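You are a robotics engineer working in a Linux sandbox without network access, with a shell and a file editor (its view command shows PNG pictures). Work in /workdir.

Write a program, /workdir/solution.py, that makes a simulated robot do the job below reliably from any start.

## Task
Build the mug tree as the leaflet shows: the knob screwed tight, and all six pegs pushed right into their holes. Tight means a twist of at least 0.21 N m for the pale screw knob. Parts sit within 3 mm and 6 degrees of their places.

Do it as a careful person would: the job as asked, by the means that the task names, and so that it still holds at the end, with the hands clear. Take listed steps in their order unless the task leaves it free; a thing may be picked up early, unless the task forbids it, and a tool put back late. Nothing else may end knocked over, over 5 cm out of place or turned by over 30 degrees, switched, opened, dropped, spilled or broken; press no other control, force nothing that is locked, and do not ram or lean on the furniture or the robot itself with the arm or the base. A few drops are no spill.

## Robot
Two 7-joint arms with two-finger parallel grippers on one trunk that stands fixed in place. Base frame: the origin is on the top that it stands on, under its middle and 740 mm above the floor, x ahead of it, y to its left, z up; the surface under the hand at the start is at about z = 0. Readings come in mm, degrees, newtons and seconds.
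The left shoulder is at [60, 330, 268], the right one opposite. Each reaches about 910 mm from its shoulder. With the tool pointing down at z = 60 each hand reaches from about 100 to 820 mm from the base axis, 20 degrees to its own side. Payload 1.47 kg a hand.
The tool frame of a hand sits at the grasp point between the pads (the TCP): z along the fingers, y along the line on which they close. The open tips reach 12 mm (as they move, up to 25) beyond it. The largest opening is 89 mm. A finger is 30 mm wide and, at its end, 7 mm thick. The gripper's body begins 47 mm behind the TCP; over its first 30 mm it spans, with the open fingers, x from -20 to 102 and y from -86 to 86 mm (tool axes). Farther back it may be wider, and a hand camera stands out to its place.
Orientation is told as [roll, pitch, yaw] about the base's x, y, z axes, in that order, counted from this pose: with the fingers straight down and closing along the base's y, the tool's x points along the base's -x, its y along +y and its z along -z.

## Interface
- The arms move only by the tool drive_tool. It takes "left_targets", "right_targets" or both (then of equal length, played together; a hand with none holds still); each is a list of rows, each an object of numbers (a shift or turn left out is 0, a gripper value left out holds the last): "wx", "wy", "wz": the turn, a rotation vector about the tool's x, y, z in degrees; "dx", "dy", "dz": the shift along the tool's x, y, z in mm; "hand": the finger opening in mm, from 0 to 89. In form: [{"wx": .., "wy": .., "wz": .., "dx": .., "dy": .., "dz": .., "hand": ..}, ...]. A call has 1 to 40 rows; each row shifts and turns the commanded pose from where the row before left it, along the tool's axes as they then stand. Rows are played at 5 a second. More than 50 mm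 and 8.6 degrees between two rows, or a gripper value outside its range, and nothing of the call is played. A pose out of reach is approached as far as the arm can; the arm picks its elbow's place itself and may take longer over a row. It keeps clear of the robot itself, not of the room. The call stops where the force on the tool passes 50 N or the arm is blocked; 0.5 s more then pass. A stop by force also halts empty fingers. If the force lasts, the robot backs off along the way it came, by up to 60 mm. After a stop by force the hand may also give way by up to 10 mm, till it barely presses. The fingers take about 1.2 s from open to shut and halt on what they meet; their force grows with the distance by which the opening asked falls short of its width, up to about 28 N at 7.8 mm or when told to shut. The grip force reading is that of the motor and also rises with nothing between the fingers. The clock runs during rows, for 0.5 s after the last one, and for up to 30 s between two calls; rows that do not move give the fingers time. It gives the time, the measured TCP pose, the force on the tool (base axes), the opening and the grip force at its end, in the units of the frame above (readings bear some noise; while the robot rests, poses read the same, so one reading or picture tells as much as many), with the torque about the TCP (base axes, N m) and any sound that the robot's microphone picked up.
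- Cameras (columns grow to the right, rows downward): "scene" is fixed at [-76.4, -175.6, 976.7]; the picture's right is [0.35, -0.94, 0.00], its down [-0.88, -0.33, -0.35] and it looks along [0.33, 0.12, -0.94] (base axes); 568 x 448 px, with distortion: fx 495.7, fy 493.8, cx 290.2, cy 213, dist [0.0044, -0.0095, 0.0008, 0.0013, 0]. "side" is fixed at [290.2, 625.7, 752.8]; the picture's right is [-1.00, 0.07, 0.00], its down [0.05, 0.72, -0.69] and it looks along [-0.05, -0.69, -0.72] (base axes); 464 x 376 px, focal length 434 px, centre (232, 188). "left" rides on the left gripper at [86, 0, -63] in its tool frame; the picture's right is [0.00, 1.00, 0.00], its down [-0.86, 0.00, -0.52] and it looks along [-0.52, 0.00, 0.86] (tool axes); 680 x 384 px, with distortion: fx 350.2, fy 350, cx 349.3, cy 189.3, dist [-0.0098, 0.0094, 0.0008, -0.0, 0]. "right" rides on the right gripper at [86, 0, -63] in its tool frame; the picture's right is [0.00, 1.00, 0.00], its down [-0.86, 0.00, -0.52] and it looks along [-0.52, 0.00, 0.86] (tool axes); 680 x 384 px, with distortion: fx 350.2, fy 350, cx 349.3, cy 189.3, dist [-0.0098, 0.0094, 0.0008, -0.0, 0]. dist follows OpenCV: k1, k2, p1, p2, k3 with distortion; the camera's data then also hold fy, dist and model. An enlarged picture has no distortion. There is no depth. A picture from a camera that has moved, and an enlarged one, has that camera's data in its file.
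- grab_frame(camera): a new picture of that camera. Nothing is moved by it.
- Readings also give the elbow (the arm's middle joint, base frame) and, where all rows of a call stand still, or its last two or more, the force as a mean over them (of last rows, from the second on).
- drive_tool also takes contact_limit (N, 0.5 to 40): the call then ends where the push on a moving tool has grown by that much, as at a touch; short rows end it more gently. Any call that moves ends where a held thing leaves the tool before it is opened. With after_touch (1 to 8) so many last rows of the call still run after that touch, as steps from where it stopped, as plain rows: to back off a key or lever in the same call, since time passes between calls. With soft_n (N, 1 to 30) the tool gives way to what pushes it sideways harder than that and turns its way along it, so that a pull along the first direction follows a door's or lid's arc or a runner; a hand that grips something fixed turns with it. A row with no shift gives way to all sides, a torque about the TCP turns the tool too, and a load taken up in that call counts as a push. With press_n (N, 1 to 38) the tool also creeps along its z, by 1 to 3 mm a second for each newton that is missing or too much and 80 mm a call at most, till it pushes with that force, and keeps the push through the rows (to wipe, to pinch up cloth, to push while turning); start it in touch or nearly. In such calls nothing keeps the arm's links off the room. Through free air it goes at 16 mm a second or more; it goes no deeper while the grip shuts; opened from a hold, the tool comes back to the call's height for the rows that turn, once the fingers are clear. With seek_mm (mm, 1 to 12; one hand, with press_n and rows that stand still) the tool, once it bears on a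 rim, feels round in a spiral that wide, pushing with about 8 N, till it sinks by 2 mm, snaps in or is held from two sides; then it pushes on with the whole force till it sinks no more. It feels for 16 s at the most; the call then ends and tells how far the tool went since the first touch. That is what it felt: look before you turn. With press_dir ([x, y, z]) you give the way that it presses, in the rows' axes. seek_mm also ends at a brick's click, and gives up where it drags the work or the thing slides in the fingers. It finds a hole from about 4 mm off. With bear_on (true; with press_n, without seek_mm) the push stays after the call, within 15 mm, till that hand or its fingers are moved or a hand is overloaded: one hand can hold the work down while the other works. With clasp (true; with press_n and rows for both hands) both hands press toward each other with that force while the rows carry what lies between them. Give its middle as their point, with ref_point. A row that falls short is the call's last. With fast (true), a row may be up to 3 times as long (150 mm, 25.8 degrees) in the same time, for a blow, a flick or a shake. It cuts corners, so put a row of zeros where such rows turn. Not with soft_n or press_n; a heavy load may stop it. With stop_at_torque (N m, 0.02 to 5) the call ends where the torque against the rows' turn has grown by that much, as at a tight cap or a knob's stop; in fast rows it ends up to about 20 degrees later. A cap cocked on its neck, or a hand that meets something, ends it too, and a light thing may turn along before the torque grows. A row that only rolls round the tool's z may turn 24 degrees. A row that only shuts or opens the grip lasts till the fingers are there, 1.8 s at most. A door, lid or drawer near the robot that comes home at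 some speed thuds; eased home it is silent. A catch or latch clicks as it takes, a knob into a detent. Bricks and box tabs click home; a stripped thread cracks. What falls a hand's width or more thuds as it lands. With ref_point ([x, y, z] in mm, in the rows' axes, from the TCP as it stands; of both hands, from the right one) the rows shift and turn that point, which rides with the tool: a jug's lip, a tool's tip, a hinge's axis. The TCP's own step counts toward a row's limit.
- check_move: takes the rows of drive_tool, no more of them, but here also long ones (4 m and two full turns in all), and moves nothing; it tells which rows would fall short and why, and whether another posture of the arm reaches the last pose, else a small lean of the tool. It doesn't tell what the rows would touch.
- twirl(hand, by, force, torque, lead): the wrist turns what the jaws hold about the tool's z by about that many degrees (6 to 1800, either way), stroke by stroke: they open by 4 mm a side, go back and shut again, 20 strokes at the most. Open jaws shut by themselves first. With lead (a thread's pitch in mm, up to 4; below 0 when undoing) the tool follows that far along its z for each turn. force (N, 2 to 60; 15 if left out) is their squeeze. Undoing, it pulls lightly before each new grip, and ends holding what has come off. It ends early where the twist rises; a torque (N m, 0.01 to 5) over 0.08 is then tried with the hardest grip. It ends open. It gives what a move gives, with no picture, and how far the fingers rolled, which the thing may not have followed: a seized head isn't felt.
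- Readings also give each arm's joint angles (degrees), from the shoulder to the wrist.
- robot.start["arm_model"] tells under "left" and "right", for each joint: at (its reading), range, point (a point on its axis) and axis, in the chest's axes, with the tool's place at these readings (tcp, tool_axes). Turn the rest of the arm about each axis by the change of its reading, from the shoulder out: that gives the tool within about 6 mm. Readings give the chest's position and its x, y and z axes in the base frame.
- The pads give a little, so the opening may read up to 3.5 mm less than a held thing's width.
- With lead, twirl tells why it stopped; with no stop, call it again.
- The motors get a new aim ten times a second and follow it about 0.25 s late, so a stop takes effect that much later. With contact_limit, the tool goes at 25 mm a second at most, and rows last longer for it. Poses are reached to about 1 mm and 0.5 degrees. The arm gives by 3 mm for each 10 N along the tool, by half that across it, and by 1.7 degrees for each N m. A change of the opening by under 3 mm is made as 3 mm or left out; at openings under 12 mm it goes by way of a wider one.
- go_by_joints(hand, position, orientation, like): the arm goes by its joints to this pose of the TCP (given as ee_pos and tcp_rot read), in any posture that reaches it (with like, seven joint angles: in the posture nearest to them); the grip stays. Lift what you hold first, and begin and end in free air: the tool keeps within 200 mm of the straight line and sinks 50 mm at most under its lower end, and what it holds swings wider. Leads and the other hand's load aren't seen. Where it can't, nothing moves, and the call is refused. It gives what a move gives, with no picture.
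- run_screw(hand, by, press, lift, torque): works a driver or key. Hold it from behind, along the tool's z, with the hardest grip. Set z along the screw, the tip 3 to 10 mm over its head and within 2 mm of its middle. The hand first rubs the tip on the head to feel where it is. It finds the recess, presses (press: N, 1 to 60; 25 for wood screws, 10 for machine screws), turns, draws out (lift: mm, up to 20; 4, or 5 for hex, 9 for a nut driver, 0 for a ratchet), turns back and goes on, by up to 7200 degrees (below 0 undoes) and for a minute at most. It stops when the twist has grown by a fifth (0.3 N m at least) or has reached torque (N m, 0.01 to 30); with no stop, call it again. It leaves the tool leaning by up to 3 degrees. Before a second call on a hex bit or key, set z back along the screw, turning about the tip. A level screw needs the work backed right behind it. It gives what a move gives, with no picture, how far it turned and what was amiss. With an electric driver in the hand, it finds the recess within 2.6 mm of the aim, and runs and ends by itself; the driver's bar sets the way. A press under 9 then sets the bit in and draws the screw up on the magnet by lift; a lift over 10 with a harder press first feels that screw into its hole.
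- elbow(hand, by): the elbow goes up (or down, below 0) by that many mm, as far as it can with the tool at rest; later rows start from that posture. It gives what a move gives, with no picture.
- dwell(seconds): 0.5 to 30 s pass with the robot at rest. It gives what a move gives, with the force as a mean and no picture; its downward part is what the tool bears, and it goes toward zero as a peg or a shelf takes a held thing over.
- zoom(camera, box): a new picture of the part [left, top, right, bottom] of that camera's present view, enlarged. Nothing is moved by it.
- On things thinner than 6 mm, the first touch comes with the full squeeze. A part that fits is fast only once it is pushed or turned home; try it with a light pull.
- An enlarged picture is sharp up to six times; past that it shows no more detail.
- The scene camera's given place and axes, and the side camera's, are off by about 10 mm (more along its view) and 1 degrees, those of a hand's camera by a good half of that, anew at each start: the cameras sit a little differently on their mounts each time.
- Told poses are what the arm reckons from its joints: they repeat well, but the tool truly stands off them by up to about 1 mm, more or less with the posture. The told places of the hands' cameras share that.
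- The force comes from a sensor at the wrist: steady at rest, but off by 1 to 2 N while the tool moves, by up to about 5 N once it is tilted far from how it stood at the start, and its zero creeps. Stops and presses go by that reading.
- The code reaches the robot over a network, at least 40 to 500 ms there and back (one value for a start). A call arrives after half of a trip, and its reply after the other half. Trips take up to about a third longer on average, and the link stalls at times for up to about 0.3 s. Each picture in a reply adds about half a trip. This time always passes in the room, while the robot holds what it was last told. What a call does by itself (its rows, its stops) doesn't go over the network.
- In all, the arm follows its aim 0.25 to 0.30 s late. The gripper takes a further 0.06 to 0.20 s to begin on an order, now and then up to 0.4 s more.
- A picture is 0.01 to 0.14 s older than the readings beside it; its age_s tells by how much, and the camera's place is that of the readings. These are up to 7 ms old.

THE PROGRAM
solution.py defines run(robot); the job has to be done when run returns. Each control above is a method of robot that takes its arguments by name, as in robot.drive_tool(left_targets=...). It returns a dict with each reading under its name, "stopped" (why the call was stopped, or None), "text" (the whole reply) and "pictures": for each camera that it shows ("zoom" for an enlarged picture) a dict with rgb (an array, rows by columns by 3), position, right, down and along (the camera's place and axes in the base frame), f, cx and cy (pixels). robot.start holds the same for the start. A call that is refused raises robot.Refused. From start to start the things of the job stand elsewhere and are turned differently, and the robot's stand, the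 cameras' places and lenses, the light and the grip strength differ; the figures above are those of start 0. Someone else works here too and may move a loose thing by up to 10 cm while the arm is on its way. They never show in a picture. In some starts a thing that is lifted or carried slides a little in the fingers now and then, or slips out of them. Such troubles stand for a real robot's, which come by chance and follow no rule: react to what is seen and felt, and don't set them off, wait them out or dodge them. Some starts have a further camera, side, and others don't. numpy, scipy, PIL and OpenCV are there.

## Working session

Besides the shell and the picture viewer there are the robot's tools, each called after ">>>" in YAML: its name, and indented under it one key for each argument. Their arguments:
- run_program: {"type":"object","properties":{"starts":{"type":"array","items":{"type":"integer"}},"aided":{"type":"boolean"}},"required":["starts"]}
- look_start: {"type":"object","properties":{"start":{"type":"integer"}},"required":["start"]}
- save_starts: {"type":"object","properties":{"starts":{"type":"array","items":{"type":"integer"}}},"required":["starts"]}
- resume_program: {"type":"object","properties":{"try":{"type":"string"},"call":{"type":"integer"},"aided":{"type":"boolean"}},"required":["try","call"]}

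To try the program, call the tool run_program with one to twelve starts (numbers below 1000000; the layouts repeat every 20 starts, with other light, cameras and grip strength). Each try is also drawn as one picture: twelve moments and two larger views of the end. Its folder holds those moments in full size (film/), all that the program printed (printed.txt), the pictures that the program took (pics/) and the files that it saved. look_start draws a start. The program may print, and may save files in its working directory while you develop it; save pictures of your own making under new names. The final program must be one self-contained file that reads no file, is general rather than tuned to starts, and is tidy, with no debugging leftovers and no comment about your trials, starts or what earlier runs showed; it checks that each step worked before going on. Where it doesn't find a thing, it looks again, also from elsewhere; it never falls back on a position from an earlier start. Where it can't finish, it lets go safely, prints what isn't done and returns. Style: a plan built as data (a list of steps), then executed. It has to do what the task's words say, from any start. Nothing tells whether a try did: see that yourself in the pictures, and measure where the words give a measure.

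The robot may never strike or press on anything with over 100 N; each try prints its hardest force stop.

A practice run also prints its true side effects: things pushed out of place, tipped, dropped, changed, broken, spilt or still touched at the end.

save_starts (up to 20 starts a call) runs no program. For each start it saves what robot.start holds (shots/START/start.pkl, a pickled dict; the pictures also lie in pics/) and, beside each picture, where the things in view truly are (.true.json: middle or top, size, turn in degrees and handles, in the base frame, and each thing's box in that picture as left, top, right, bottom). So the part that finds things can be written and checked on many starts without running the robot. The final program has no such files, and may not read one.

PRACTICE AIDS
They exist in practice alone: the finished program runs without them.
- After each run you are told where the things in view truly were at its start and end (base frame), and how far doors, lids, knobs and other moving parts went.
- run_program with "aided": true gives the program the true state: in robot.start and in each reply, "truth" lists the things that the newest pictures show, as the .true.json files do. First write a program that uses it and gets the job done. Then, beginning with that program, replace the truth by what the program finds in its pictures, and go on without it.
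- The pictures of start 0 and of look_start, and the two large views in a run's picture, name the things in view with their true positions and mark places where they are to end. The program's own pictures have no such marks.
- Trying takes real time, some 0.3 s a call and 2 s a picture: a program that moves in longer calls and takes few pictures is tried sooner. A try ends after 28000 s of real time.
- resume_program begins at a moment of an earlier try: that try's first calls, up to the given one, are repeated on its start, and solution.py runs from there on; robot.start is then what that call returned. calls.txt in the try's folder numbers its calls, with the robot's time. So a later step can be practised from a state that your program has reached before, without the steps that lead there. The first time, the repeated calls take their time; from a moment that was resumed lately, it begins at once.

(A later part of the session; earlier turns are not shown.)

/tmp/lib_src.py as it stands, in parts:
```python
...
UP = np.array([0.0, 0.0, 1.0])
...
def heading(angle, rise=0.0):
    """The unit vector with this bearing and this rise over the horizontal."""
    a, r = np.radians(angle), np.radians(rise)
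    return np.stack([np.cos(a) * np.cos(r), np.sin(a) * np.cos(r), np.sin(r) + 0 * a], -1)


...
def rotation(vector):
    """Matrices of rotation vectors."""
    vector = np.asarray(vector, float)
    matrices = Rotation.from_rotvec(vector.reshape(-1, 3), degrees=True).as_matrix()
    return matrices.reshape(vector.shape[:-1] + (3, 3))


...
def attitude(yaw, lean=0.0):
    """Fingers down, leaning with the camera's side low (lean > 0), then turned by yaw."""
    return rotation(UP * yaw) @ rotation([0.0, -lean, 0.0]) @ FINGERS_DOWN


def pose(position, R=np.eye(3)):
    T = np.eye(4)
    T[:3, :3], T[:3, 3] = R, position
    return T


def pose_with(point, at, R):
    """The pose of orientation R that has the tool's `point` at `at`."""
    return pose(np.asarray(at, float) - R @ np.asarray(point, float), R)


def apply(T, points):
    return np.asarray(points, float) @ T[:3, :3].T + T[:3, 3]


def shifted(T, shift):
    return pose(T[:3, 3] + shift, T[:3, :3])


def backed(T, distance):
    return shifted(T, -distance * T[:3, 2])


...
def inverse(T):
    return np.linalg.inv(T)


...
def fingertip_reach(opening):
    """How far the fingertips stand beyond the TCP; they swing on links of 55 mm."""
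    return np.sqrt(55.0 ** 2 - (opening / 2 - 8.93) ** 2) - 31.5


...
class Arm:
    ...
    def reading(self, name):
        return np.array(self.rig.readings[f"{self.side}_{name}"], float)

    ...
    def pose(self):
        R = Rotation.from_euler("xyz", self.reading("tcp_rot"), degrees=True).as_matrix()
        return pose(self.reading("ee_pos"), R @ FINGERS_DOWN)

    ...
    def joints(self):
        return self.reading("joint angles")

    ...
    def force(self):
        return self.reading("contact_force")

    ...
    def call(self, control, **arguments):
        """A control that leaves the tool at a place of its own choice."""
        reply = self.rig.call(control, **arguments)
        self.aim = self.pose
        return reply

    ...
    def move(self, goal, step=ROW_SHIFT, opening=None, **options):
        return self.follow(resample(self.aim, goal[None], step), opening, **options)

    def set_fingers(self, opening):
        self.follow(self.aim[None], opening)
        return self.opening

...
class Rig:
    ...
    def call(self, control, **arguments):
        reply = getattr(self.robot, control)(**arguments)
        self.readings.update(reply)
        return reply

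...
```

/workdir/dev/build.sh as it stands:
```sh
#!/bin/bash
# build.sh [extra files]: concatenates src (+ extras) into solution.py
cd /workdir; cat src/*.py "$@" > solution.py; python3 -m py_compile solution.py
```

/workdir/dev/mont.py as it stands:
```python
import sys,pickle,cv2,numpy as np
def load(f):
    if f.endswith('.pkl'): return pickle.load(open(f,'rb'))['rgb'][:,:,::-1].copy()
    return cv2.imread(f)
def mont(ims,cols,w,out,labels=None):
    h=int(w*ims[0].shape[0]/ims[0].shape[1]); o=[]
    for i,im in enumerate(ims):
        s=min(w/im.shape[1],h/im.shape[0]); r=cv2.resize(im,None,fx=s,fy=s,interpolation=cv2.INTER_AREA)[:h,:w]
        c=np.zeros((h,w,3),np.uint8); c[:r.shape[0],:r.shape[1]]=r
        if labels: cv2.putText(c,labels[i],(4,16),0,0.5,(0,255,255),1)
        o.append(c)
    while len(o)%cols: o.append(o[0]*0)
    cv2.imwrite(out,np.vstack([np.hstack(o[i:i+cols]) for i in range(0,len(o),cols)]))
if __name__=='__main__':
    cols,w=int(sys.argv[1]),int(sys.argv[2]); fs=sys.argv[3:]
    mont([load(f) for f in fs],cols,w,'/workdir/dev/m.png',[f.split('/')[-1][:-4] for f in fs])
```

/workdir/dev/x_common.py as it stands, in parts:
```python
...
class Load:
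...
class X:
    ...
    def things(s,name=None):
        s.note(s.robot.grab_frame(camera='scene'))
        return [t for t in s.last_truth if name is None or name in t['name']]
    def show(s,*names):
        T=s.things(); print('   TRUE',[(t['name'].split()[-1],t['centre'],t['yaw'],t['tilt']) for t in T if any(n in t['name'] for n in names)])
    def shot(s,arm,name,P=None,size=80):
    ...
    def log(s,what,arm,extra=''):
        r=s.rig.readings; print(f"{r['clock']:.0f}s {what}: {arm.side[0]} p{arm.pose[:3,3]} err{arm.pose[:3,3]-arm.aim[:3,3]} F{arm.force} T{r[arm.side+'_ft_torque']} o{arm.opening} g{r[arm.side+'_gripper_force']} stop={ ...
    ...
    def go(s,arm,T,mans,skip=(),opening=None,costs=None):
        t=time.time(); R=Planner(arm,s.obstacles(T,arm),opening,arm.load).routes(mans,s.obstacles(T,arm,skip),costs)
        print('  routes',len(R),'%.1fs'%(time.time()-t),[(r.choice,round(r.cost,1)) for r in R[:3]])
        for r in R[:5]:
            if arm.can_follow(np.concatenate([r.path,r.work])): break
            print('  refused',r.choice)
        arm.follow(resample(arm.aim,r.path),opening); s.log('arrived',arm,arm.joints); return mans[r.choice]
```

>>> run_program:
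  starts: [20,24,26,31,33,34]
  aided: true

```text
start 20: the program ran to its end; ended at 10 s after 9 calls; force stops 0; side effects: none; picture: runs/010_start20/film.png
truly, at the start (base frame, mm): mug tree foot middle [268.0, -29.0, 141.0], turned -87.0 degrees; pale peg hub middle [356.0, 112.0, 25.0], turned -93.0 degrees; dark mug peg middle [196.0, -177.0, 56.0], turned 77.0 degrees; dark mug peg middle [185.0, -223.0, 56.0], turned 77.0 degrees; dark mug peg middle [174.0, -270.0, 56.0], turned 77.0 degrees; pale peg hub middle [50.0, 147.0, 25.0], turned -61.0 degrees; dark mug peg middle [242.0, -188.0, 56.0], turned 77.0 degrees; dark mug peg middle [231.0, -235.0, 56.0], turned 77.0 degrees; dark mug peg middle [220.0, -281.0, 56.0], turned 77.0 degrees; long red spacer middle [286.0, 244.0, 26.0], turned -155.0 degrees; short red collar middle [116.0, -91.0, 10.0], turned -6.0 degrees; pale screw knob middle [414.0, -169.0, 16.0], turned -115.0 degrees; mug tree leaflet middle [531.0, 143.0, 133.0], turned -91.0 degrees; peg block middle [208.0, -229.0, 14.0], turned -103.0 degrees
truly, at the end (base frame, mm): mug tree foot middle [268.0, -29.0, 141.0], turned -87.0 degrees; pale peg hub middle [356.0, 112.0, 25.0], turned -93.0 degrees; dark mug peg middle [196.0, -177.0, 56.0], turned 77.0 degrees; dark mug peg middle [185.0, -223.0, 56.0], turned 77.0 degrees; dark mug peg middle [174.0, -270.0, 56.0], turned 77.0 degrees; pale peg hub middle [50.0, 147.0, 25.0], turned -61.0 degrees; dark mug peg middle [242.0, -188.0, 56.0], turned 77.0 degrees; dark mug peg middle [231.0, -235.0, 56.0], turned 77.0 degrees; dark mug peg middle [220.0, -281.0, 56.0], turned 77.0 degrees; long red spacer middle [286.0, 244.0, 26.0], turned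 -155.0 degrees; short red collar middle [116.0, -91.0, 10.0], turned -6.0 degrees; pale screw knob middle [414.0, -169.0, 16.0], turned -115.0 degrees; mug tree leaflet middle [531.0, 143.0, 133.0], turned -91.0 degrees; peg block middle [208.0, -229.0, 14.0], turned -103.0 degrees
7355.153604269028
None [400.2 230.2 409.4] [ 399.7 -229.4  410.7] [-17. -38.  21. 122.  16.  80. -14.] [ 25. -35.  -6. 122.  -5.  77.   6.]
7377.5752856731415

start 24: the program ran to its end; ended at 12 s after 9 calls; force stops 0; side effects: none; picture: runs/010_start24/film.png
truly, at the start (base frame, mm): mug tree foot middle [228.0, 128.0, 141.0], turned -91.0 degrees; pale peg hub middle [491.0, 200.0, 25.0], turned 124.0 degrees; dark mug peg middle [177.0, -39.0, 56.0], turned 123.0 degrees; dark mug peg middle [203.0, -79.0, 56.0], turned 123.0 degrees; dark mug peg middle [229.0, -120.0, 56.0], turned 123.0 degrees; pale peg hub middle [383.0, 124.0, 25.0], turned 96.0 degrees; dark mug peg middle [217.0, -13.0, 56.0], turned 123.0 degrees; dark mug peg middle [243.0, -53.0, 56.0], turned 123.0 degrees; dark mug peg middle [269.0, -94.0, 56.0], turned 123.0 degrees; long red spacer middle [465.0, 9.0, 26.0], turned 95.0 degrees; short red collar middle [309.0, 259.0, 10.0], turned -18.0 degrees; pale screw knob middle [364.0, -31.0, 16.0], turned 96.0 degrees; peg block middle [223.0, -66.0, 14.0], turned -57.0 degrees; round mallet middle [645.0, -390.0, 120.0], turned 90.0 degrees
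truly, at the end (base frame, mm): mug tree foot middle [228.0, 128.0, 141.0], turned -91.0 degrees; pale peg hub middle [491.0, 200.0, 25.0], turned 124.0 degrees; dark mug peg middle [177.0, -39.0, 56.0], turned 123.0 degrees; dark mug peg middle [203.0, -79.0, 56.0], turned 123.0 degrees; dark mug peg middle [229.0, -120.0, 56.0], turned 123.0 degrees; pale peg hub middle [383.0, 124.0, 25.0], turned 96.0 degrees; dark mug peg middle [217.0, -13.0, 56.0], turned 123.0 degrees; dark mug peg middle [243.0, -53.0, 56.0], turned 123.0 degrees; dark mug peg middle [269.0, -94.0, 56.0], turned 123.0 degrees; long red spacer middle [465.0, 9.0, 26.0], turned 95.0 degrees; short red collar middle [309.0, 259.0, 10.0], turned -18.0 degrees; pale screw knob middle [364.0, -31.0, 16.0], turned 96.0 degrees; round mallet middle [645.0, -390.0, 120.0], turned 90.0 degrees
7333.214973926544
None [400.9 229.6 409.6] [ 399.8 -229.8  410.4] [ 10. -35.   5. 123.   3.  77.  -2.] [ 31. -35.  -9. 122.  -7.  78.   8.]
7358.120096921921

start 26: the program ran to its end; ended at 9 s after 9 calls; force stops 0; side effects: none; picture: runs/010_start26/film.png
truly, at the start (base frame, mm): mug tree foot middle [363.0, -111.0, 141.0], turned -78.0 degrees; pale peg hub middle [213.0, -194.0, 25.0], turned -58.0 degrees; dark mug peg middle [216.0, -297.0, 56.0], turned 77.0 degrees; dark mug peg middle [205.0, -344.0, 56.0], turned 77.0 degrees; dark mug peg middle [195.0, -390.0, 56.0], turned 77.0 degrees; pale peg hub middle [141.0, -89.0, 25.0], turned -16.0 degrees; dark mug peg middle [263.0, -307.0, 56.0], turned 77.0 degrees; dark mug peg middle [252.0, -354.0, 56.0], turned 77.0 degrees; dark mug peg middle [242.0, -401.0, 56.0], turned 77.0 degrees; long red spacer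 middle [403.0, 220.0, 26.0], turned -107.0 degrees; short red collar middle [507.0, -204.0, 10.0], turned 127.0 degrees; pale screw knob middle [380.0, -307.0, 16.0], turned 97.0 degrees; mug tree leaflet middle [629.0, 169.0, 133.0], turned -78.0 degrees; peg block middle [229.0, -349.0, 14.0], turned -103.0 degrees
truly, at the end (base frame, mm): mug tree foot middle [363.0, -111.0, 141.0], turned -78.0 degrees; pale peg hub middle [213.0, -194.0, 25.0], turned -58.0 degrees; dark mug peg middle [216.0, -297.0, 56.0], turned 77.0 degrees; dark mug peg middle [205.0, -344.0, 56.0], turned 77.0 degrees; dark mug peg middle [195.0, -390.0, 56.0], turned 77.0 degrees; pale peg hub middle [141.0, -89.0, 25.0], turned -16.0 degrees; dark mug peg middle [263.0, -307.0, 56.0], turned 77.0 degrees; dark mug peg middle [252.0, -354.0, 56.0], turned 77.0 degrees; dark mug peg middle [242.0, -401.0, 56.0], turned 77.0 degrees; long red spacer middle [403.0, 220.0, 26.0], turned -107.0 degrees; short red collar middle [507.0, -204.0, 10.0], turned 127.0 degrees; pale screw knob middle [380.0, -307.0, 16.0], turned 97.0 degrees; peg block middle [229.0, -349.0, 14.0], turned -103.0 degrees; mug tree leaflet middle [629.0, 169.0, 133.0], turned -78.0 degrees
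7334.164224147797
None [324.1 132.4 409.2] [ 313.3 -357.6  410.8] [  9. -36.  12. 121.  20.  87. -60.] [-138.  -78.   28.  108.   42.  154.  175.]
7356.386194705963

start 31: the program ran to its end; ended at 11 s after 9 calls; force stops 0; side effects: none; picture: runs/010_start31/film.png
truly, at the start (base frame, mm): mug tree foot middle [194.0, 76.0, 141.0], turned -174.0 degrees; pale peg hub middle [262.0, 265.0, 25.0], turned -18.0 degrees; dark mug peg middle [235.0, -165.0, 56.0], turned 61.0 degrees; dark mug peg middle [211.0, -207.0, 56.0], turned 61.0 degrees; dark mug peg middle [188.0, -249.0, 56.0], turned 61.0 degrees; pale peg hub middle [288.0, 378.0, 25.0], turned -55.0 degrees; dark mug peg middle [277.0, -189.0, 56.0], turned 61.0 degrees; dark mug peg middle [253.0, -230.0, 56.0], turned 61.0 degrees; dark mug peg middle [230.0, -272.0, 56.0], turned 61.0 degrees; long red spacer middle [420.0, -75.0, 26.0], turned -100.0 degrees; short red collar middle [-27.0, 241.0, 10.0], turned -173.0 degrees; pale screw knob middle [259.0, -96.0, 24.0], turned 60.0 degrees; round mallet middle [545.0, -490.0, 120.0], turned 90.0 degrees; mug tree leaflet middle [498.0, 240.0, 133.0], turned -87.0 degrees; peg block middle [232.0, -219.0, 14.0], turned -119.0 degrees
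truly, at the end (base frame, mm): mug tree foot middle [194.0, 76.0, 141.0], turned -174.0 degrees; pale peg hub middle [262.0, 265.0, 25.0], turned -18.0 degrees; dark mug peg middle [235.0, -165.0, 56.0], turned 61.0 degrees; dark mug peg middle [211.0, -207.0, 56.0], turned 61.0 degrees; dark mug peg middle [188.0, -249.0, 56.0], turned 61.0 degrees; pale peg hub middle [288.0, 378.0, 25.0], turned -55.0 degrees; dark mug peg middle [277.0, -189.0, 56.0], turned 61.0 degrees; dark mug peg middle [253.0, -230.0, 56.0], turned 61.0 degrees; dark mug peg middle [230.0, -272.0, 56.0], turned 61.0 degrees; long red spacer middle [420.0, -75.0, 26.0], turned -100.0 degrees; short red collar middle [-27.0, 241.0, 10.0], turned -173.0 degrees; pale screw knob middle [259.0, -96.0, 24.0], turned 60.0 degrees; mug tree leaflet middle [498.0, 240.0, 133.0], turned -87.0 degrees; peg block middle [232.0, -219.0, 14.0], turned -119.0 degrees; round mallet middle [545.0, -490.0, 120.0], turned 90.0 degrees
7333.132876396179
None [325.8 132.5 409.7] [ 311.9 -358.8  409.5] [ 14. -36.   9. 121.  18.  86. -58.] [-138.  -78.   28.  108.   42.  154.  174.]
7357.9817152023315

start 33: the program ran to its end; ended at 12 s after 9 calls; force stops 0; side effects: none; picture: runs/010_start33/film.png
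truly, at the start (base frame, mm): mug tree foot middle [300.0, 174.0, 141.0], turned -98.0 degrees; pale peg hub middle [519.0, 335.0, 25.0], turned 14.0 degrees; dark mug peg middle [188.0, -31.0, 56.0], turned 67.0 degrees; dark mug peg middle [170.0, -75.0, 56.0], turned 67.0 degrees; dark mug peg middle [151.0, -119.0, 56.0], turned 67.0 degrees; pale peg hub middle [603.0, 269.0, 25.0], turned 91.0 degrees; dark mug peg middle [233.0, -49.0, 56.0], turned 67.0 degrees; dark mug peg middle [214.0, -93.0, 56.0], turned 67.0 degrees; dark mug peg middle [195.0, -138.0, 56.0], turned 67.0 degrees; long red spacer middle [563.0, 194.0, 26.0], turned -14.0 degrees; short red collar middle [422.0, 468.0, 10.0], turned 120.0 degrees; pale screw knob middle [405.0, -8.0, 24.0], turned 71.0 degrees; peg block middle [192.0, -84.0, 14.0], turned -113.0 degrees
truly, at the end (base frame, mm): mug tree foot middle [300.0, 174.0, 141.0], turned -98.0 degrees; pale peg hub middle [519.0, 335.0, 25.0], turned 14.0 degrees; dark mug peg middle [188.0, -31.0, 56.0], turned 67.0 degrees; dark mug peg middle [170.0, -75.0, 56.0], turned 67.0 degrees; dark mug peg middle [151.0, -119.0, 56.0], turned 67.0 degrees; pale peg hub middle [603.0, 269.0, 25.0], turned 91.0 degrees; dark mug peg middle [233.0, -49.0, 56.0], turned 67.0 degrees; dark mug peg middle [214.0, -93.0, 56.0], turned 67.0 degrees; dark mug peg middle [195.0, -138.0, 56.0], turned 67.0 degrees; long red spacer middle [563.0, 194.0, 26.0], turned -14.0 degrees; short red collar middle [422.0, 468.0, 10.0], turned 120.0 degrees; pale screw knob middle [405.0, -8.0, 24.0], turned 71.0 degrees
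7333.968354463577
None [400.2 229.8 409.6] [ 400.  -230.1  410.1] [ -3. -35.  12. 122.   9.  78.  -7.] [ -7. -36.  16. 122.  11.  78.  -9.]
7360.108869552612

start 34: the program ran to its end; ended at 12 s after 9 calls; force stops 0; side effects: none; picture: runs/010_start34/film.png
truly, at the start (base frame, mm): mug tree foot middle [162.0, 155.0, 141.0], turned -22.0 degrees; pale peg hub middle [490.0, 260.0, 25.0], turned -59.0 degrees; dark mug peg middle [189.0, -42.0, 56.0], turned 49.0 degrees; dark mug peg middle [157.0, -78.0, 56.0], turned 49.0 degrees; dark mug peg middle [126.0, -114.0, 56.0], turned 49.0 degrees; pale peg hub middle [276.0, 430.0, 25.0], turned -98.0 degrees; dark mug peg middle [225.0, -73.0, 56.0], turned 49.0 degrees; dark mug peg middle [194.0, -109.0, 56.0], turned 49.0 degrees; dark mug peg middle [162.0, -146.0, 56.0], turned 49.0 degrees; long red spacer middle [382.0, 29.0, 26.0], turned -58.0 degrees; short red collar middle [342.0, -32.0, 10.0], turned -23.0 degrees; pale screw knob middle [340.0, -133.0, 16.0], turned -4.0 degrees; peg block middle [176.0, -94.0, 14.0], turned -131.0 degrees; mug tree leaflet middle [686.0, 100.0, 133.0], turned -138.0 degrees
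truly, at the end (base frame, mm): mug tree foot middle [162.0, 155.0, 141.0], turned -22.0 degrees; pale peg hub middle [490.0, 260.0, 25.0], turned -59.0 degrees; dark mug peg middle [189.0, -42.0, 56.0], turned 49.0 degrees; dark mug peg middle [157.0, -78.0, 56.0], turned 49.0 degrees; dark mug peg middle [126.0, -114.0, 56.0], turned 49.0 degrees; pale peg hub middle [276.0, 430.0, 25.0], turned -98.0 degrees; dark mug peg middle [225.0, -73.0, 56.0], turned 49.0 degrees; dark mug peg middle [194.0, -109.0, 56.0], turned 49.0 degrees; dark mug peg middle [162.0, -146.0, 56.0], turned 49.0 degrees; long red spacer middle [382.0, 29.0, 26.0], turned -58.0 degrees; short red collar middle [342.0, -32.0, 10.0], turned -23.0 degrees; pale screw knob middle [340.0, -133.0, 16.0], turned -4.0 degrees; mug tree leaflet middle [686.0, 100.0, 133.0], turned -138.0 degrees
7353.4152135849
None [400.1 230.2 410. ] [ 399.3 -229.6  409.8] [ 19. -34.  -1. 122.  -1.  77.   2.] [ -6. -36.  15. 122.  11.  78.  -9.]
7377.5568516254425
```

```bash
cd /workdir; ls runs
```

```text
002_start0
003_start0
004_start0
005_start0
006_start1
007_start1
008_start1
009_start1
010_start20
010_start24
010_start26
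010_start31
010_start33
010_start34
```

```bash
cd /workdir; python3 - <<'EOF'
import pickle,numpy as np
for s in range(20):
    st=pickle.load(open(f'shots/{s}/start.pkl','rb')); print(s,*[(np.round(st[a+'_ee_pos']).astype(int).tolist(),np.round(st[a+'_joint angles']).astype(int).tolist()) for a in('left','right')])
EOF
python3 dev/mont.py 3 620 runs/010_start{20,33}/sv{0,1,2}L.pkl runs/010_start{20,33}/sv{0,1,2}R.pkl
```

```text
0 ([384, 82, 333], [42, -14, -4, 114, -1, 80, -142]) ([373, -274, 310], [71, -48, -41, 131, -29, 89, -139])
1 ([379, 97, 302], [49, -16, -11, 121, -3, 75, -141]) ([385, -257, 306], [73, -44, -43, 129, -28, 86, -139])
2 ([382, 85, 353], [37, -14, 0, 111, 0, 83, -143]) ([422, -189, 271], [81, -29, -50, 126, -22, 75, -139])
3 ([379, 98, 292], [49, -17, -12, 123, -4, 73, -141]) ([310, -644, 279], [-80, -16, 25, 124, 7, 71, 122])
4 ([335, 202, 344], [63, -39, -26, 128, -16, 88, -137]) ([380, -94, 361], [46, -16, -8, 111, -2, 84, -142])
5 ([428, 175, 285], [39, -16, -14, 123, -4, 72, -154]) ([408, -219, 267], [78, -36, -48, 130, -27, 77, -138])
6 ([462, -20, 342], [26, 12, 17, 84, -4, 84, -136]) ([113, -726, 265], [-76, -15, -6, 126, -2, 69, 99])
7 ([418, 486, 260], [-32, -16, 7, 128, 2, 68, 154]) ([434, -330, 260], [-60, -33, 50, 130, 26, 74, 157])
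8 ([419, 196, 277], [38, -19, -16, 127, -5, 71, -155]) ([361, -152, 349], [58, -27, -21, 121, -10, 85, -140])
9 ([373, 118, 354], [61, -21, -21, 116, -8, 84, -139]) ([369, -279, 358], [73, -47, -39, 123, -28, 97, -139])
10 ([368, 135, 310], [61, -25, -24, 125, -10, 78, -138]) ([424, -184, 313], [83, -28, -49, 119, -21, 81, -139])
11 ([548, 87, 352], [4, 16, 28, 78, -7, 88, -149]) ([369, -280, 309], [71, -50, -41, 131, -30, 90, -138])
12 ([390, 33, 310], [32, -7, 10, 111, 1, 76, -139]) ([363, -286, 324], [70, -50, -40, 130, -29, 93, -139])
13 ([396, 339, 301], [59, -43, -44, 130, -28, 85, -153]) ([499, -31, 287], [11, 11, 26, 95, -5, 75, -142])
14 ([482, 342, 287], [-63, -20, 54, 118, 17, 75, 164]) ([508, -68, 343], [17, 8, 15, 88, -2, 84, -148])
15 ([369, 131, 305], [61, -24, -23, 126, -10, 77, -138]) ([355, -166, 334], [62, -31, -25, 125, -13, 84, -138])
16 ([414, 207, 283], [38, -21, -16, 128, -6, 72, -155]) ([425, -183, 302], [82, -28, -48, 121, -21, 79, -139])
17 ([460, 47, 234], [26, 4, 9, 112, -1, 65, -144]) ([472, -361, 279], [-60, -20, 48, 121, 16, 73, 162])
18 ([387, 253, 356], [83, -46, -44, 120, -30, 96, -134]) ([454, -90, 266], [26, -3, 6, 114, 0, 69, -149])
19 ([381, 90, 330], [48, -15, -10, 116, -3, 79, -141]) ([422, -379, 316], [-59, -31, 40, 123, 19, 82, 154])
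```

View /workdir/dev/m.png

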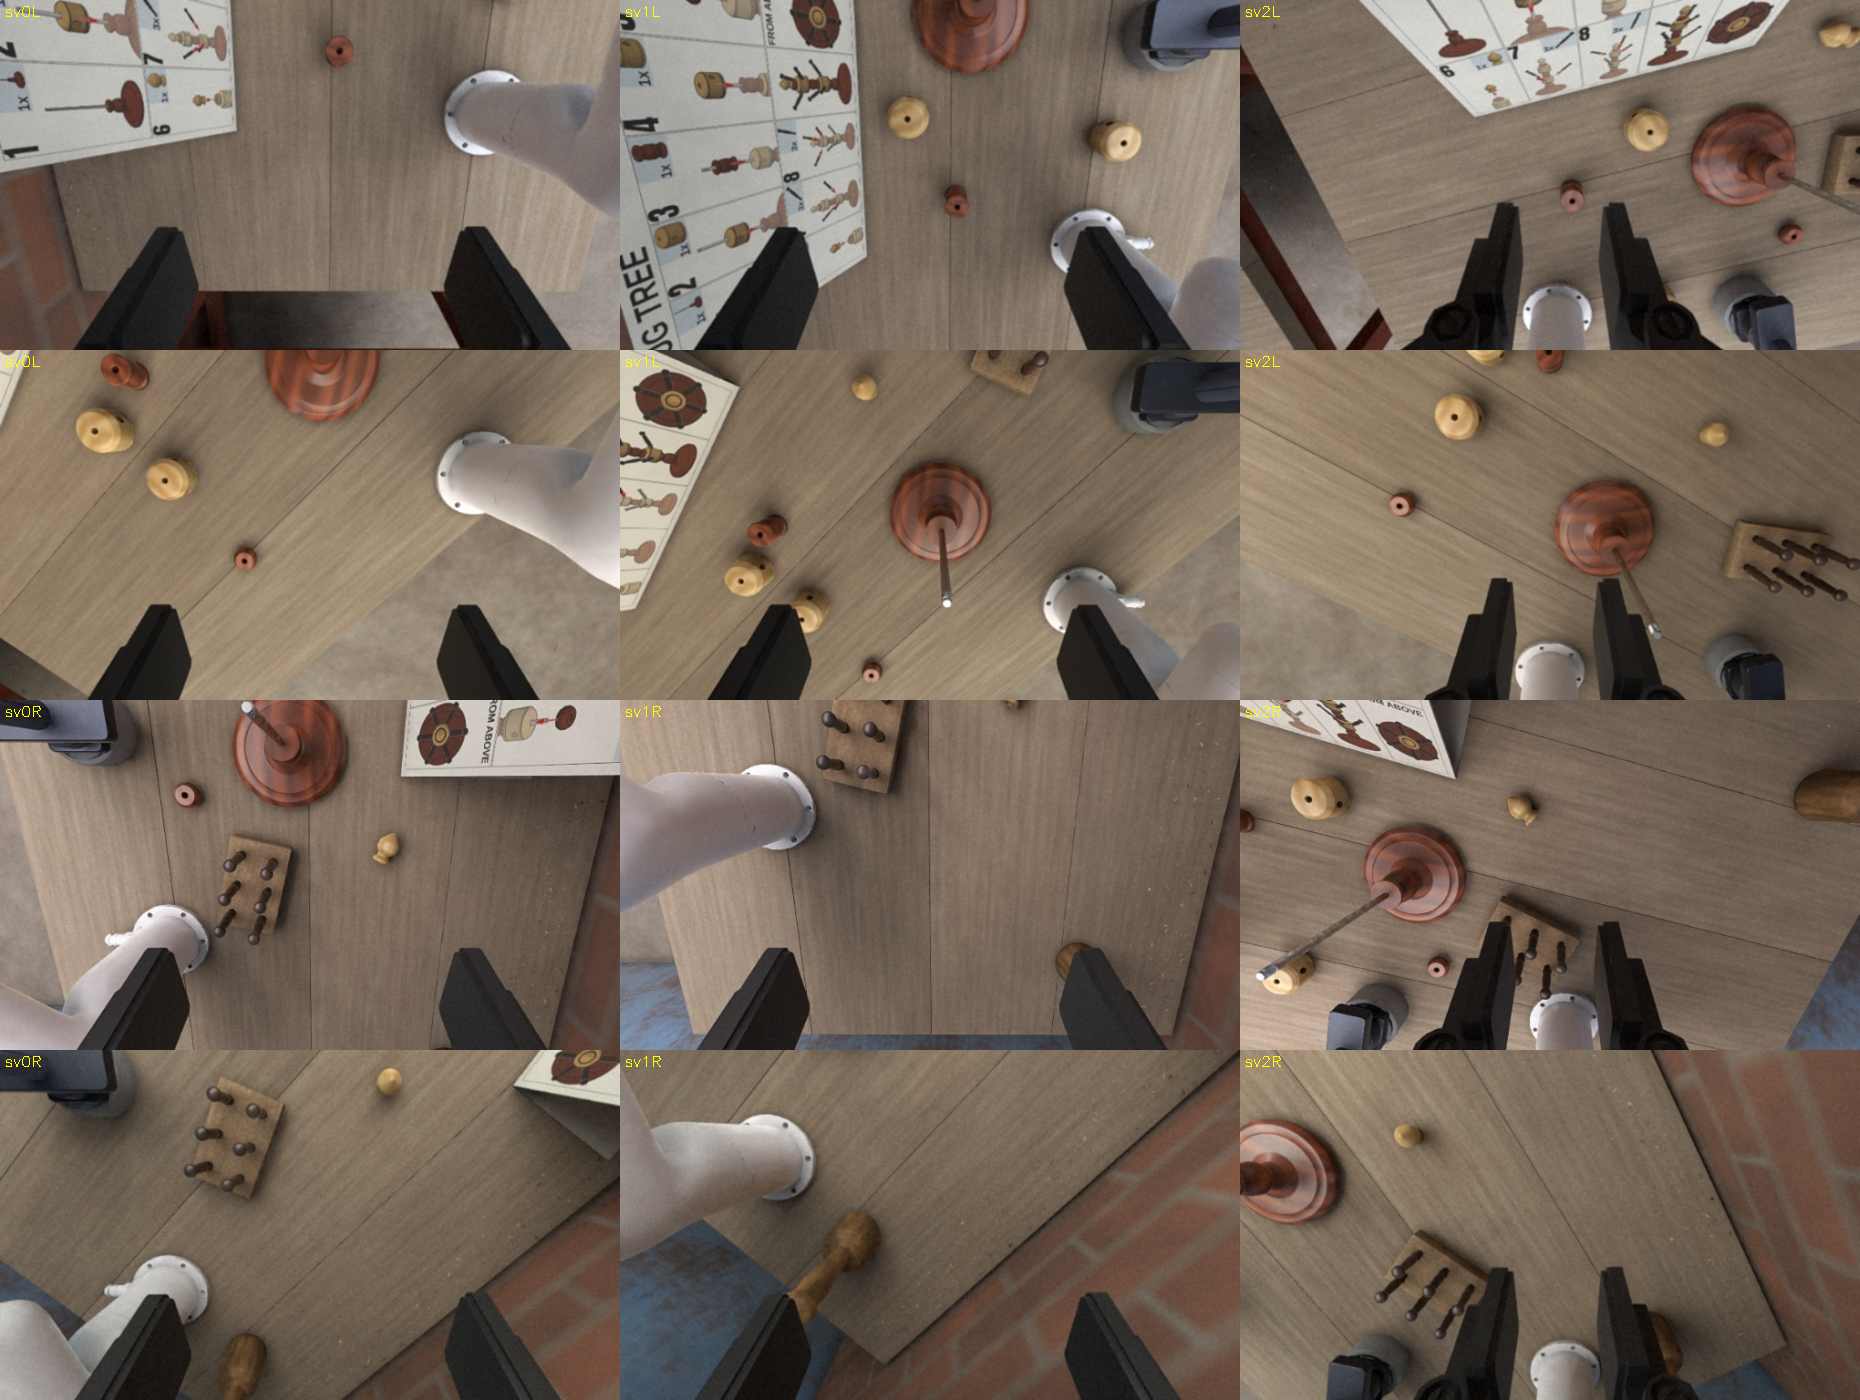

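```bash
cd /workdir && cat > dev/x5.py <<'EOF'
def tz(arm): return arm.reading('ft_torque')[2]
def run(robot):
    x=X(robot); L,R=x.L,x.R
    def rows(n,a): return [dict(wz=a)]*n
    R.call('drive_tool',right_targets=[dict(hand=42)]+rows(12,-23))
    for k in range(9):
        r=R.call('drive_tool',right_targets=[dict(hand=0)]+rows(13,23.9),press_n=12,stop_at_torque=0.12); x.log('turn',R,R.joints[6]); x.show('foot','knob','hub')
        if r['stopped']: break
        R.call('drive_tool',right_targets=[dict(hand=42,dz=0),dict(dz=-1.5)]+rows(13,-23.9))
    if R.joints[6]>90: R.call('drive_tool',right_targets=[dict(hand=42),dict(dz=-1.5)]+rows(6,-23.9)+[dict(hand=0)])
    for k in range(3):
        r=R.call('drive_tool',right_targets=rows(4,2)+[dict(dz=0)]*2,press_n=18); x.log('tight',R,R.joints[6]); x.show('foot','knob','hub')
        if abs(tz(R))>0.3: break
    R.set_fingers(45); R.move(backed(R.aim,60)); x.log('free',R)
    T=x.things(); foot=[t for t in T if 'foot' in t['name']][0]['centre']; f=np.array([*foot[:2],0.])
    x.go(R,T,[[pose([330,-330,330],attitude(-130))]*2])
    tip=fingertip_reach(31)
    G=[pose_with([0,0,tip],f+UP*282,attitude(yaw,0)) for yaw in range(60,150,15)]
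    m=x.go(L,T,[[backed(g,60),g] for g in G],[f],50); L.move(m[1],contact_limit=6); L.set_fingers(0); x.log('hold',L)
    L.call('drive_tool',left_targets=[dict(dz=0)]*2,press_n=12,bear_on=True); x.log('press',L); x.shot(L,'holding'); x.show('foot','hub')
    T=x.things(); pegs=[t for t in T if 'mug peg' in t['name']]; t=pegs[0]; c=np.array([*t['centre'][:2],0.]); tip=fingertip_reach(17)
    G=[pose_with([0,0,tip],c+UP*54,attitude(yaw,0)) for yaw in range(0,360,15)]
    m=x.go(R,T,[[backed(g,75),g] for g in G],[c],32); x.shot(R,'peg_hover')
    R.move(m[1],contact_limit=5); x.log('down',R); R.set_fingers(0); x.log('shut',R); x.shot(R,'peg_grip')
    inhand=inverse(R.pose)@pose(c+UP*8); R.move(shifted(R.aim,UP*40),step=10,contact_limit=15); x.log('lifted',R); R.move(shifted(R.aim,UP*80)); x.shot(R,'peg_held'); x.shot(R,'peg_heldz',apply(R.pose@inhand,UP*20),60)
    print([u for u in x.things('mug peg') if u['centre'][2]>60],(R.pose@inhand)[:3,3])
    R.load=Load([(*apply(inhand,UP*z),8) for z in(8,24,40)]); T=[u for u in T if u is not t]
    hub=min([t for t in T if 'hub' in t['name']],key=lambda t:t['centre'][2]); f=np.r_[L.pose[:2,3],0]
    M=[];A=[]
    for az in hub['yaw']+np.array([0,120,240]):
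        a=heading(az,40); mouth=f+heading(az)*29+UP*128.5
        for roll in (-135,-90,90,135,180):
            Rr=attitude(az+180,50)@rotation(UP*(roll+180))
            M.append([pose_with(inhand[:3,3],mouth+a*d,Rr) for d in (30,-20)]); A.append((az,roll,a,mouth))
    m=x.go(R,T,M,[f],costs=[0 if abs(a[1])==90 else 3 for a in A]); az,roll,a,mouth=[u for u,v in zip(A,M) if v is m][0]; print(az,roll)
    R.move(shifted(m[0],-a*15)); x.log('pre',R); x.shot(R,'ins_pre'); x.shot(R,'ins_prez',mouth,75); x.shot(L,'ins_preL',mouth,120)
    dep=lambda: ((mouth-(R.pose@inhand)[:3,3])@a).round(1)
    R.move(m[1],step=2,contact_limit=5); x.log('touch',R,dep()); x.shot(R,'ins_touchz',mouth,75)
    for lim in (8,8,8,8):
        st=R.move(shifted(R.aim,-a*12),step=2,contact_limit=lim); x.log('push',R,(dep(),(R.force@a).round(1),L.force))
        if R.force@a>30: break
    x.shot(R,'ins_endz',mouth,75); print([u for u in x.things() if u['centre'][2]>60 and 'leaf' not in u['name']])
EOF
dev/build.sh dev/x_common.py dev/x5.py
```

```text
(no output)
```

>>> resume_program:
  try: "007_start1"
  call: 112
  aided: true

```text
start 1: the program ran to its end; ended at 285 s after 56 calls; force stops 0; side effects: tree peg is still touched; tree finial is still touched; picture: runs/011_start1/film.png
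truly, at the start (base frame, mm): mug tree foot middle [354.0, -30.0, 141.0], turned 1.0 degrees; pale peg hub middle [143.0, 4.0, 25.0], turned 130.0 degrees; dark mug peg middle [405.0, -249.0, 56.0], turned 53.0 degrees; dark mug peg middle [376.0, -287.0, 56.0], turned 53.0 degrees; dark mug peg middle [347.0, -325.0, 56.0], turned 53.0 degrees; pale peg hub middle [390.0, 203.0, 25.0], turned -22.0 degrees; dark mug peg middle [443.0, -278.0, 56.0], turned 53.0 degrees; dark mug peg middle [414.0, -316.0, 56.0], turned 53.0 degrees; dark mug peg middle [385.0, -354.0, 56.0], turned 53.0 degrees; long red spacer middle [450.0, 296.0, 26.0], turned -23.0 degrees; short red collar middle [322.0, 92.0, 10.0], turned -135.0 degrees; pale screw knob middle [402.0, -168.0, 24.0], turned 110.0 degrees; peg block middle [395.0, -301.0, 14.0], turned -127.0 degrees; mug tree leaflet middle [659.0, 162.0, 133.0], turned -82.0 degrees
truly, at the end (base frame, mm): mug tree foot middle [357.0, -28.0, 141.0], turned 9.0 degrees; pale peg hub middle [357.0, -28.0, 225.0], turned 12.0 degrees; dark mug peg middle [359.0, -90.0, 155.0], turned -23.0 degrees; dark mug peg middle [376.0, -287.0, 56.0], turned 53.0 degrees; dark mug peg middle [347.0, -325.0, 56.0], turned 53.0 degrees; pale peg hub middle [357.0, -28.0, 123.0], turned 33.0 degrees; dark mug peg middle [443.0, -278.0, 56.0], turned 53.0 degrees; dark mug peg middle [414.0, -316.0, 56.0], turned 53.0 degrees; dark mug peg middle [385.0, -354.0, 56.0], turned 53.0 degrees; long red spacer middle [357.0, -28.0, 174.0], turned -3.0 degrees; short red collar middle [357.0, -28.0, 260.0], turned 111.0 degrees; pale screw knob middle [357.0, -28.0, 298.0], turned -92.0 degrees; peg block middle [395.0, -301.0, 14.0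], turned -127.0 degrees; mug tree leaflet middle [659.0, 162.0, 133.0], turned -82.0 degrees
2s push: r p[ 356.8 -106.9  170.7] err[0. 0. 0.] F[-0.6  1.2  0.2] T[-0.15, -0.04, -0.09] o14.0 g28.0 stop=stopped in row 3 (right hand): the force on the tool changed by as much as was asked; the commanded pose now lies on the row's line, as far along as the tool got (np.float64(6.5), np.float64(-0.8), array([-1.7,  1.4, 12.1])) ["stopped in row 3 (right hand): the force on the tool changed by as much as was asked; the commanded pose now lies on the row's line, as far along as the tool got"]
283s push: r p[ 357.  -106.9  170.7] err[0. 0. 0.] F[-0.6  1.5  0.4] T[-0.19, -0.02, -0.07] o14.0 g27.9 stop=stopped in row 3 (right hand): the force on the tool changed by as much as was asked; the commanded pose now lies on the row's line, as far along as the tool got (np.float64(6.5), np.float64(-0.9), array([-1.6,  1.4, 12.1])) ["stopped in row 3 (right hand): the force on the tool changed by as much as was asked; the commanded pose now lies on the row's line, as far along as the tool got"]
285s push: r p[ 357.1 -106.4  170.6] err[0. 0. 0.] F[-0.4  1.5  0.1] T[-0.16, -0.02, -0.08] o14.0 g28.2 stop=stopped in row 3 (right hand): the force on the tool changed by as much as was asked; the commanded pose now lies on the row's line, as far along as the tool got (np.float64(7.0), np.float64(-1.1), array([-1.5,  1.4, 12.1])) ["stopped in row 3 (right hand): the force on the tool changed by as much as was asked; the commanded pose now lies on the row's line, as far along as the tool got"]
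[{'name': 'mug tree foot', 'centre': [357.0, -28.0, 141.0], 'size': [160.0, 160.0, 281.0], 'yaw': 9.0, 'tilt': 0, 'foot_top_z': [0.0, 281.0]}, {'name': 'pale peg hub', 'centre': [357.0, -28.0, 225.0], 'size': [58.0, 58.0, 50.0], 'yaw': 12.0, 'tilt': 0, 'foot_top_z': [200.0, 250.0]}, {'name': 'dark mug peg', 'centre': [359.0, -90.0, 155.0], 'size': [17.0, 17.0, 95.0], 'yaw': -23.0, 'tilt': 50, 'foot_top_z': [116.0, 195.0]}, {'name': 'pale peg hub', 'centre': [357.0, -28.0, 123.0], 'size': [58.0, 58.0, 50.0], 'yaw': 33.0, 'tilt': 0, 'foot_top_z': [98.0, 148.0]}, {'name': 'long red spacer', 'centre': [357.0, -28.0, 174.0], 'size': [36.0, 36.0, 52.0], 'yaw': -3.0, 'tilt': 0, 'foot_top_z': [148.0, 200.0]}, {'name': 'short red collar', 'centre': [357.0, -28.0, 260.0], 'size': [36.0, 36.0, 20.0], 'yaw': 111.0, 'tilt': 0, 'foot_top_z': [250.0, 270.0]}, {'name': 'pale screw knob', 'centre': [357.0, -28.0, 298.0], 'size': [31.0, 31.0, 48.0], 'yaw': -92.0, 'tilt': 0, 'foot_top_z': [274.0, 322.0]}]
```

```bash
cd /workdir; cut -c1-330 runs/011_start1/printed.txt | head -42
```

```text
202s turn: r p[353.9 -29.5 312.4] err[0. 0. 0.] F[-3.6 -1.8 11.7] T[-0.14, -0.04, 0.02] o31.2 g27.9 stop=None 150.1 []
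   TRUE [('foot', [354.0, -30.0, 141.0], 8.0, 0), ('hub', [354.0, -30.0, 225.0], 82.0, 0), ('hub', [354.0, -30.0, 123.0], 30.0, 0), ('knob', [354.0, -30.0, 300.0], -169.0, 0)]
212s turn: r p[353.8 -29.1 304.3] err[0. 0. 0.] F[-3.9 -1.  11.2] T[-0.1, -0.04, 0.03] o30.4 g27.7 stop=None 149.4 []
   TRUE [('foot', [354.0, -29.0, 141.0], 8.0, 0), ('hub', [354.0, -30.0, 225.0], 81.0, 0), ('hub', [354.0, -29.0, 123.0], 30.0, 0), ('knob', [354.0, -29.0, 299.0], -122.0, 0)]
221s turn: r p[353.9 -28.7 297.4] err[0. 0. 0.] F[-3.2 -1.1  9.9] T[-0.01, 0.12, 0.04] o30.4 g28.1 stop=None 149.0 []
   TRUE [('foot', [354.0, -29.0, 141.0], 8.0, 0), ('hub', [354.0, -29.0, 225.0], 81.0, 0), ('hub', [354.0, -29.0, 123.0], 30.0, 0), ('knob', [354.0, -29.0, 298.0], -71.0, 0)]
230s turn: r p[355.2 -28.  295.8] err[0. 0. 0.] F[2.  1.8 4.4] T[-0.17, 0.15, -0.02] o30.8 g27.8 stop=stopped in row 6 (right hand): the torque grew by the amount asked; the commanded pose is now the measured one -70.0 ['stopped in row 6 (right hand): the torque grew by the amount asked; the commanded pose is now the measured on
   TRUE [('foot', [356.0, -28.0, 141.0], 9.0, 0), ('hub', [356.0, -28.0, 225.0], 12.0, 0), ('hub', [356.0, -28.0, 123.0], 31.0, 0), ('knob', [355.0, -28.0, 298.0], -69.0, 0)]
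232s tight: r p[356.4 -27.6 295.7] err[0. 0. 0.] F[-0.3 -0.9 18.9] T[-0.17, 0.44, 0.05] o30.8 g27.7 stop=None -62.5 []
   TRUE [('foot', [357.0, -28.0, 141.0], 9.0, 0), ('hub', [357.0, -28.0, 225.0], 11.0, 0), ('hub', [357.0, -28.0, 123.0], 31.0, 0), ('knob', [357.0, -28.0, 298.0], -76.0, 0)]
235s tight: r p[356.4 -27.5 295.7] err[0. 0. 0.] F[-1.2 -1.6 18.4] T[-0.11, 0.46, 0.03] o30.8 g27.9 stop=None -54.7 []
   TRUE [('foot', [357.0, -28.0, 141.0], 9.0, 0), ('hub', [357.0, -28.0, 225.0], 10.0, 0), ('hub', [357.0, -28.0, 123.0], 31.0, 0), ('knob', [357.0, -28.0, 298.0], -84.0, 0)]
237s tight: r p[356.4 -27.5 295.7] err[0. 0. 0.] F[ 0.2 -0.2 16.6] T[-0.14, 0.46, 0.02] o30.8 g28.2 stop=None -46.9 []
   TRUE [('foot', [357.0, -28.0, 141.0], 9.0, 0), ('hub', [357.0, -28.0, 225.0], 10.0, 0), ('hub', [357.0, -28.0, 123.0], 31.0, 0), ('knob', [357.0, -28.0, 298.0], -92.0, 0)]
240s free: r p[353.4 -29.4 343.6] err[0. 0. 0.] F[ 0.1  0.1 -0.4] T[-0.02, -0.01, 0.0] o45.2 g0.0 stop=None  []
  routes 1 0.0s [(0, 2.0)]
244s arrived: r p[ 328.9 -329.8  331.5] err[-1.1  0.2  1.5] F[0.1 0.3 0.2] T[-0.06, -0.01, 0.01] o45.2 g0.1 stop=None [ 10.2 -41.6  -6.6 134.9  -4.6  86.7 -44.3] []
  routes 12 0.1s [(0, 1.6), (1, 1.6), (2, 1.6)]
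248s arrived: l p[355.8 -28.6 364.7] err[-1.2 -0.6 -0.4] F[ 0.2  0.3 -0.1] T[-0.04, 0.02, 0.01] o49.7 g0.0 stop=None [ 36.4  -2.1  13.7  96.8   0.5  85.5 -69.8] []
252s hold: l p[356.3 -28.5 305.1] err[-0.7 -0.5 -0. ] F[0.3 0.1 0.1] T[-0.02, 0.03, 0.01] o30.8 g28.5 stop=None  []
254s press: l p[356.5 -28.6 305. ] err[0. 0. 0.] F[-2.9  4.1 12.7] T[0.13, 0.15, 0.02] o30.8 g28.1 stop=None  []
   TRUE [('foot', [357.0, -28.0, 141.0], 9.0, 0), ('hub', [357.0, -28.0, 225.0], 10.0, 0), ('hub', [357.0, -28.0, 123.0], 31.0, 0)]
  routes 33 0.3s [(18, 9.7), (18, 9.9), (19, 10.0)]
257s arrived: r p[ 404.  -249.5  154. ] err[-1.  -0.5  1.5] F[ 0.1 -0.1  0.1] T[0.01, -0.02, 0.01] o32.4 g0.0 stop=None [ 23.8 -16.9 -10.3 147.   -4.4  49.9 -73.1] []
262s down: r p[ 405.1 -250.    79. ] err[ 0.1 -1.   1.5] F[0.1 0.3 0.3] T[-0.05, -0.01, 0.01] o32.4 g0.0 stop=None  []
264s shut: r p[ 405.  -250.    79.2] err[ 0.  -1.   1.7] F[0.2 0.2 0.4] T[-0.04, 0.01, 0.01] o14.0 g28.3 stop=None  []
266s lifted: r p[ 404.8 -250.1  119.4] err[-0.2 -1.1  1.9] F[ 0.1  0.1 -0.2] T[-0.03, -0.01, 0.0] o14.0 g27.3 stop=None  []
[{'name': 'dark mug peg', 'centre': [404.0, -248.0, 176.0], 'size': [17.0, 17.0, 95.0], 'yaw': 56.0, 'tilt': 0, 'foot_top_z': [129.0, 224.0]}] [ 404.1 -248.1  128.6]
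  routes 5 0.1s [(12, 3.4), (13, 7.4), (14, 8.4)]
273s arrived: r p[ 356.9 -135.6  194.3] err[-0.2 -0.1  0.9] F[-0.3  1.7 -0.5] T[-0.13, 0.01, -0.05] o14.0 g27.1 stop=None [ 20.2 -24.3 -11.7 156.4  57.7  55.6 -29.5] []
271.0 90
274s pre: r p[ 357.2 -124.5  184.8] err[ 0.3 -0.5  1. ] F[-0.4  1.6 -0.3] T[-0.14, 0.0, -0.06] o14.0 g27.6 stop=None  []
279s touch: r p[ 356.6 -106.9  170.8] err[0. 0. 0.] F[0.  1.6 0. ] T[-0.13, -0.02, -0.07] o14.0 g28.3 stop=stopped in row 14 (right hand): the force on the tool changed by as much as was asked; the commanded pose now lies on the row's line, as far along as the tool got 6.5 ["stopped in row 14 (right hand): the force on the tool 
280s push: r p[ 356.7 -107.   170.7] err[0. 0. 0.] F[-0.5  1.1  0.3] T[-0.13, -0.02, -0.08] o14.0 g27.8 stop=stopped in row 3 (right hand): the force on the tool changed by as much as was asked; the commanded pose now lies on the row's line, as far along as the tool got (np.float64(6.5), np.float64(-0.7), array([-1.7,  1.4, 12.2
282s push: r p[ 356.8 -106.9  170.7] err[0. 0. 0.] F[-0.6  1.2  0.2] T[-0.15, -0.04, -0.09] o14.0 g28.0 stop=stopped in row 3 (right hand): the force on the tool changed by as much as was asked; the commanded pose now lies on the row's line, as far along as the tool got (np.float64(6.5), np.float64(-0.8), array([-1.7,  1.4, 12.1
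283s push: r p[ 357.  -106.9  170.7] err[0. 0. 0.] F[-0.6  1.5  0.4] T[-0.19, -0.02, -0.07] o14.0 g27.9 stop=stopped in row 3 (right hand): the force on the tool changed by as much as was asked; the commanded pose now lies on the row's line, as far along as the tool got (np.float64(6.5), np.float64(-0.9), array([-1.6,  1.4, 12.1
285s push: r p[ 357.1 -106.4  170.6] err[0. 0. 0.] F[-0.4  1.5  0.1] T[-0.16, -0.02, -0.08] o14.0 g28.2 stop=stopped in row 3 (right hand): the force on the tool changed by as much as was asked; the commanded pose now lies on the row's line, as far along as the tool got (np.float64(7.0), np.float64(-1.1), array([-1.5,  1.4, 12.1
[{'name': 'mug tree foot', 'centre': [357.0, -28.0, 141.0], 'size': [160.0, 160.0, 281.0], 'yaw': 9.0, 'tilt': 0, 'foot_top_z': [0.0, 281.0]}, {'name': 'pale peg hub', 'centre': [357.0, -28.0, 225.0], 'size': [58.0, 58.0, 50.0], 'yaw': 12.0, 'tilt': 0, 'foot_top_z': [200.0, 250.0]}, {'name': 'dark mug peg', 'centre': [359.0, -90
```

```bash
cd /workdir && R=runs/011_start1; python3 dev/mont.py 3 620 $R/holding.pkl $R/peg_hover.pkl $R/peg_grip.pkl $R/peg_held.pkl $R/peg_heldz.pkl $R/ins_pre.pkl $R/ins_prez.pkl $R/ins_preL.pkl $R/ins_endz.pkl; tail -n +113 $R/calls.txt | tr '\n' ';'
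```

```text
113 195.5 s drive_tool;114 201.5 s drive_tool;115 201.8 s grab_frame;116 206.3 s drive_tool;117 211.8 s drive_tool;118 212.1 s grab_frame;119 216.4 s drive_tool;120 221.3 s drive_tool;121 221.6 s grab_frame;122 225.8 s drive_tool;123 230.1 s drive_tool;124 230.3 s grab_frame;125 232.4 s drive_tool;126 232.6 s grab_frame;127 234.7 s drive_tool;128 234.9 s grab_frame;129 237.0 s drive_tool;130 237.2 s grab_frame;131 239.2 s drive_tool;132 240.5 s drive_tool;133 240.8 s grab_frame;134 241.2 s check_move;135 244.3 s drive_tool;136 244.6 s check_move;137 247.5 s drive_tool;138 250.7 s drive_tool;139 252.3 s drive_tool;140 253.5 s drive_tool;141 253.7 s grab_frame;142 254.0 s grab_frame;143 254.4 s grab_frame;144 255.0 s check_move;145 257.4 s drive_tool;146 257.6 s grab_frame;147 261.5 s drive_tool;148 263.5 s drive_tool;149 263.7 s grab_frame;150 266.3 s drive_tool;151 267.9 s drive_tool;152 268.1 s grab_frame;153 268.5 s zoom;154 268.8 s grab_frame;155 269.3 s check_move;156 273.1 s drive_tool;157 274.1 s drive_tool;158 274.3 s grab_frame;159 274.6 s zoom;160 275.0 s zoom;161 278.7 s drive_tool;162 278.9 s zoom;163 280.4 s drive_tool;164 281.8 s drive_tool;165 283.2 s drive_tool;166 284.6 s drive_tool;167 284.8 s zoom;168 285.2 s grab_frame;
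```

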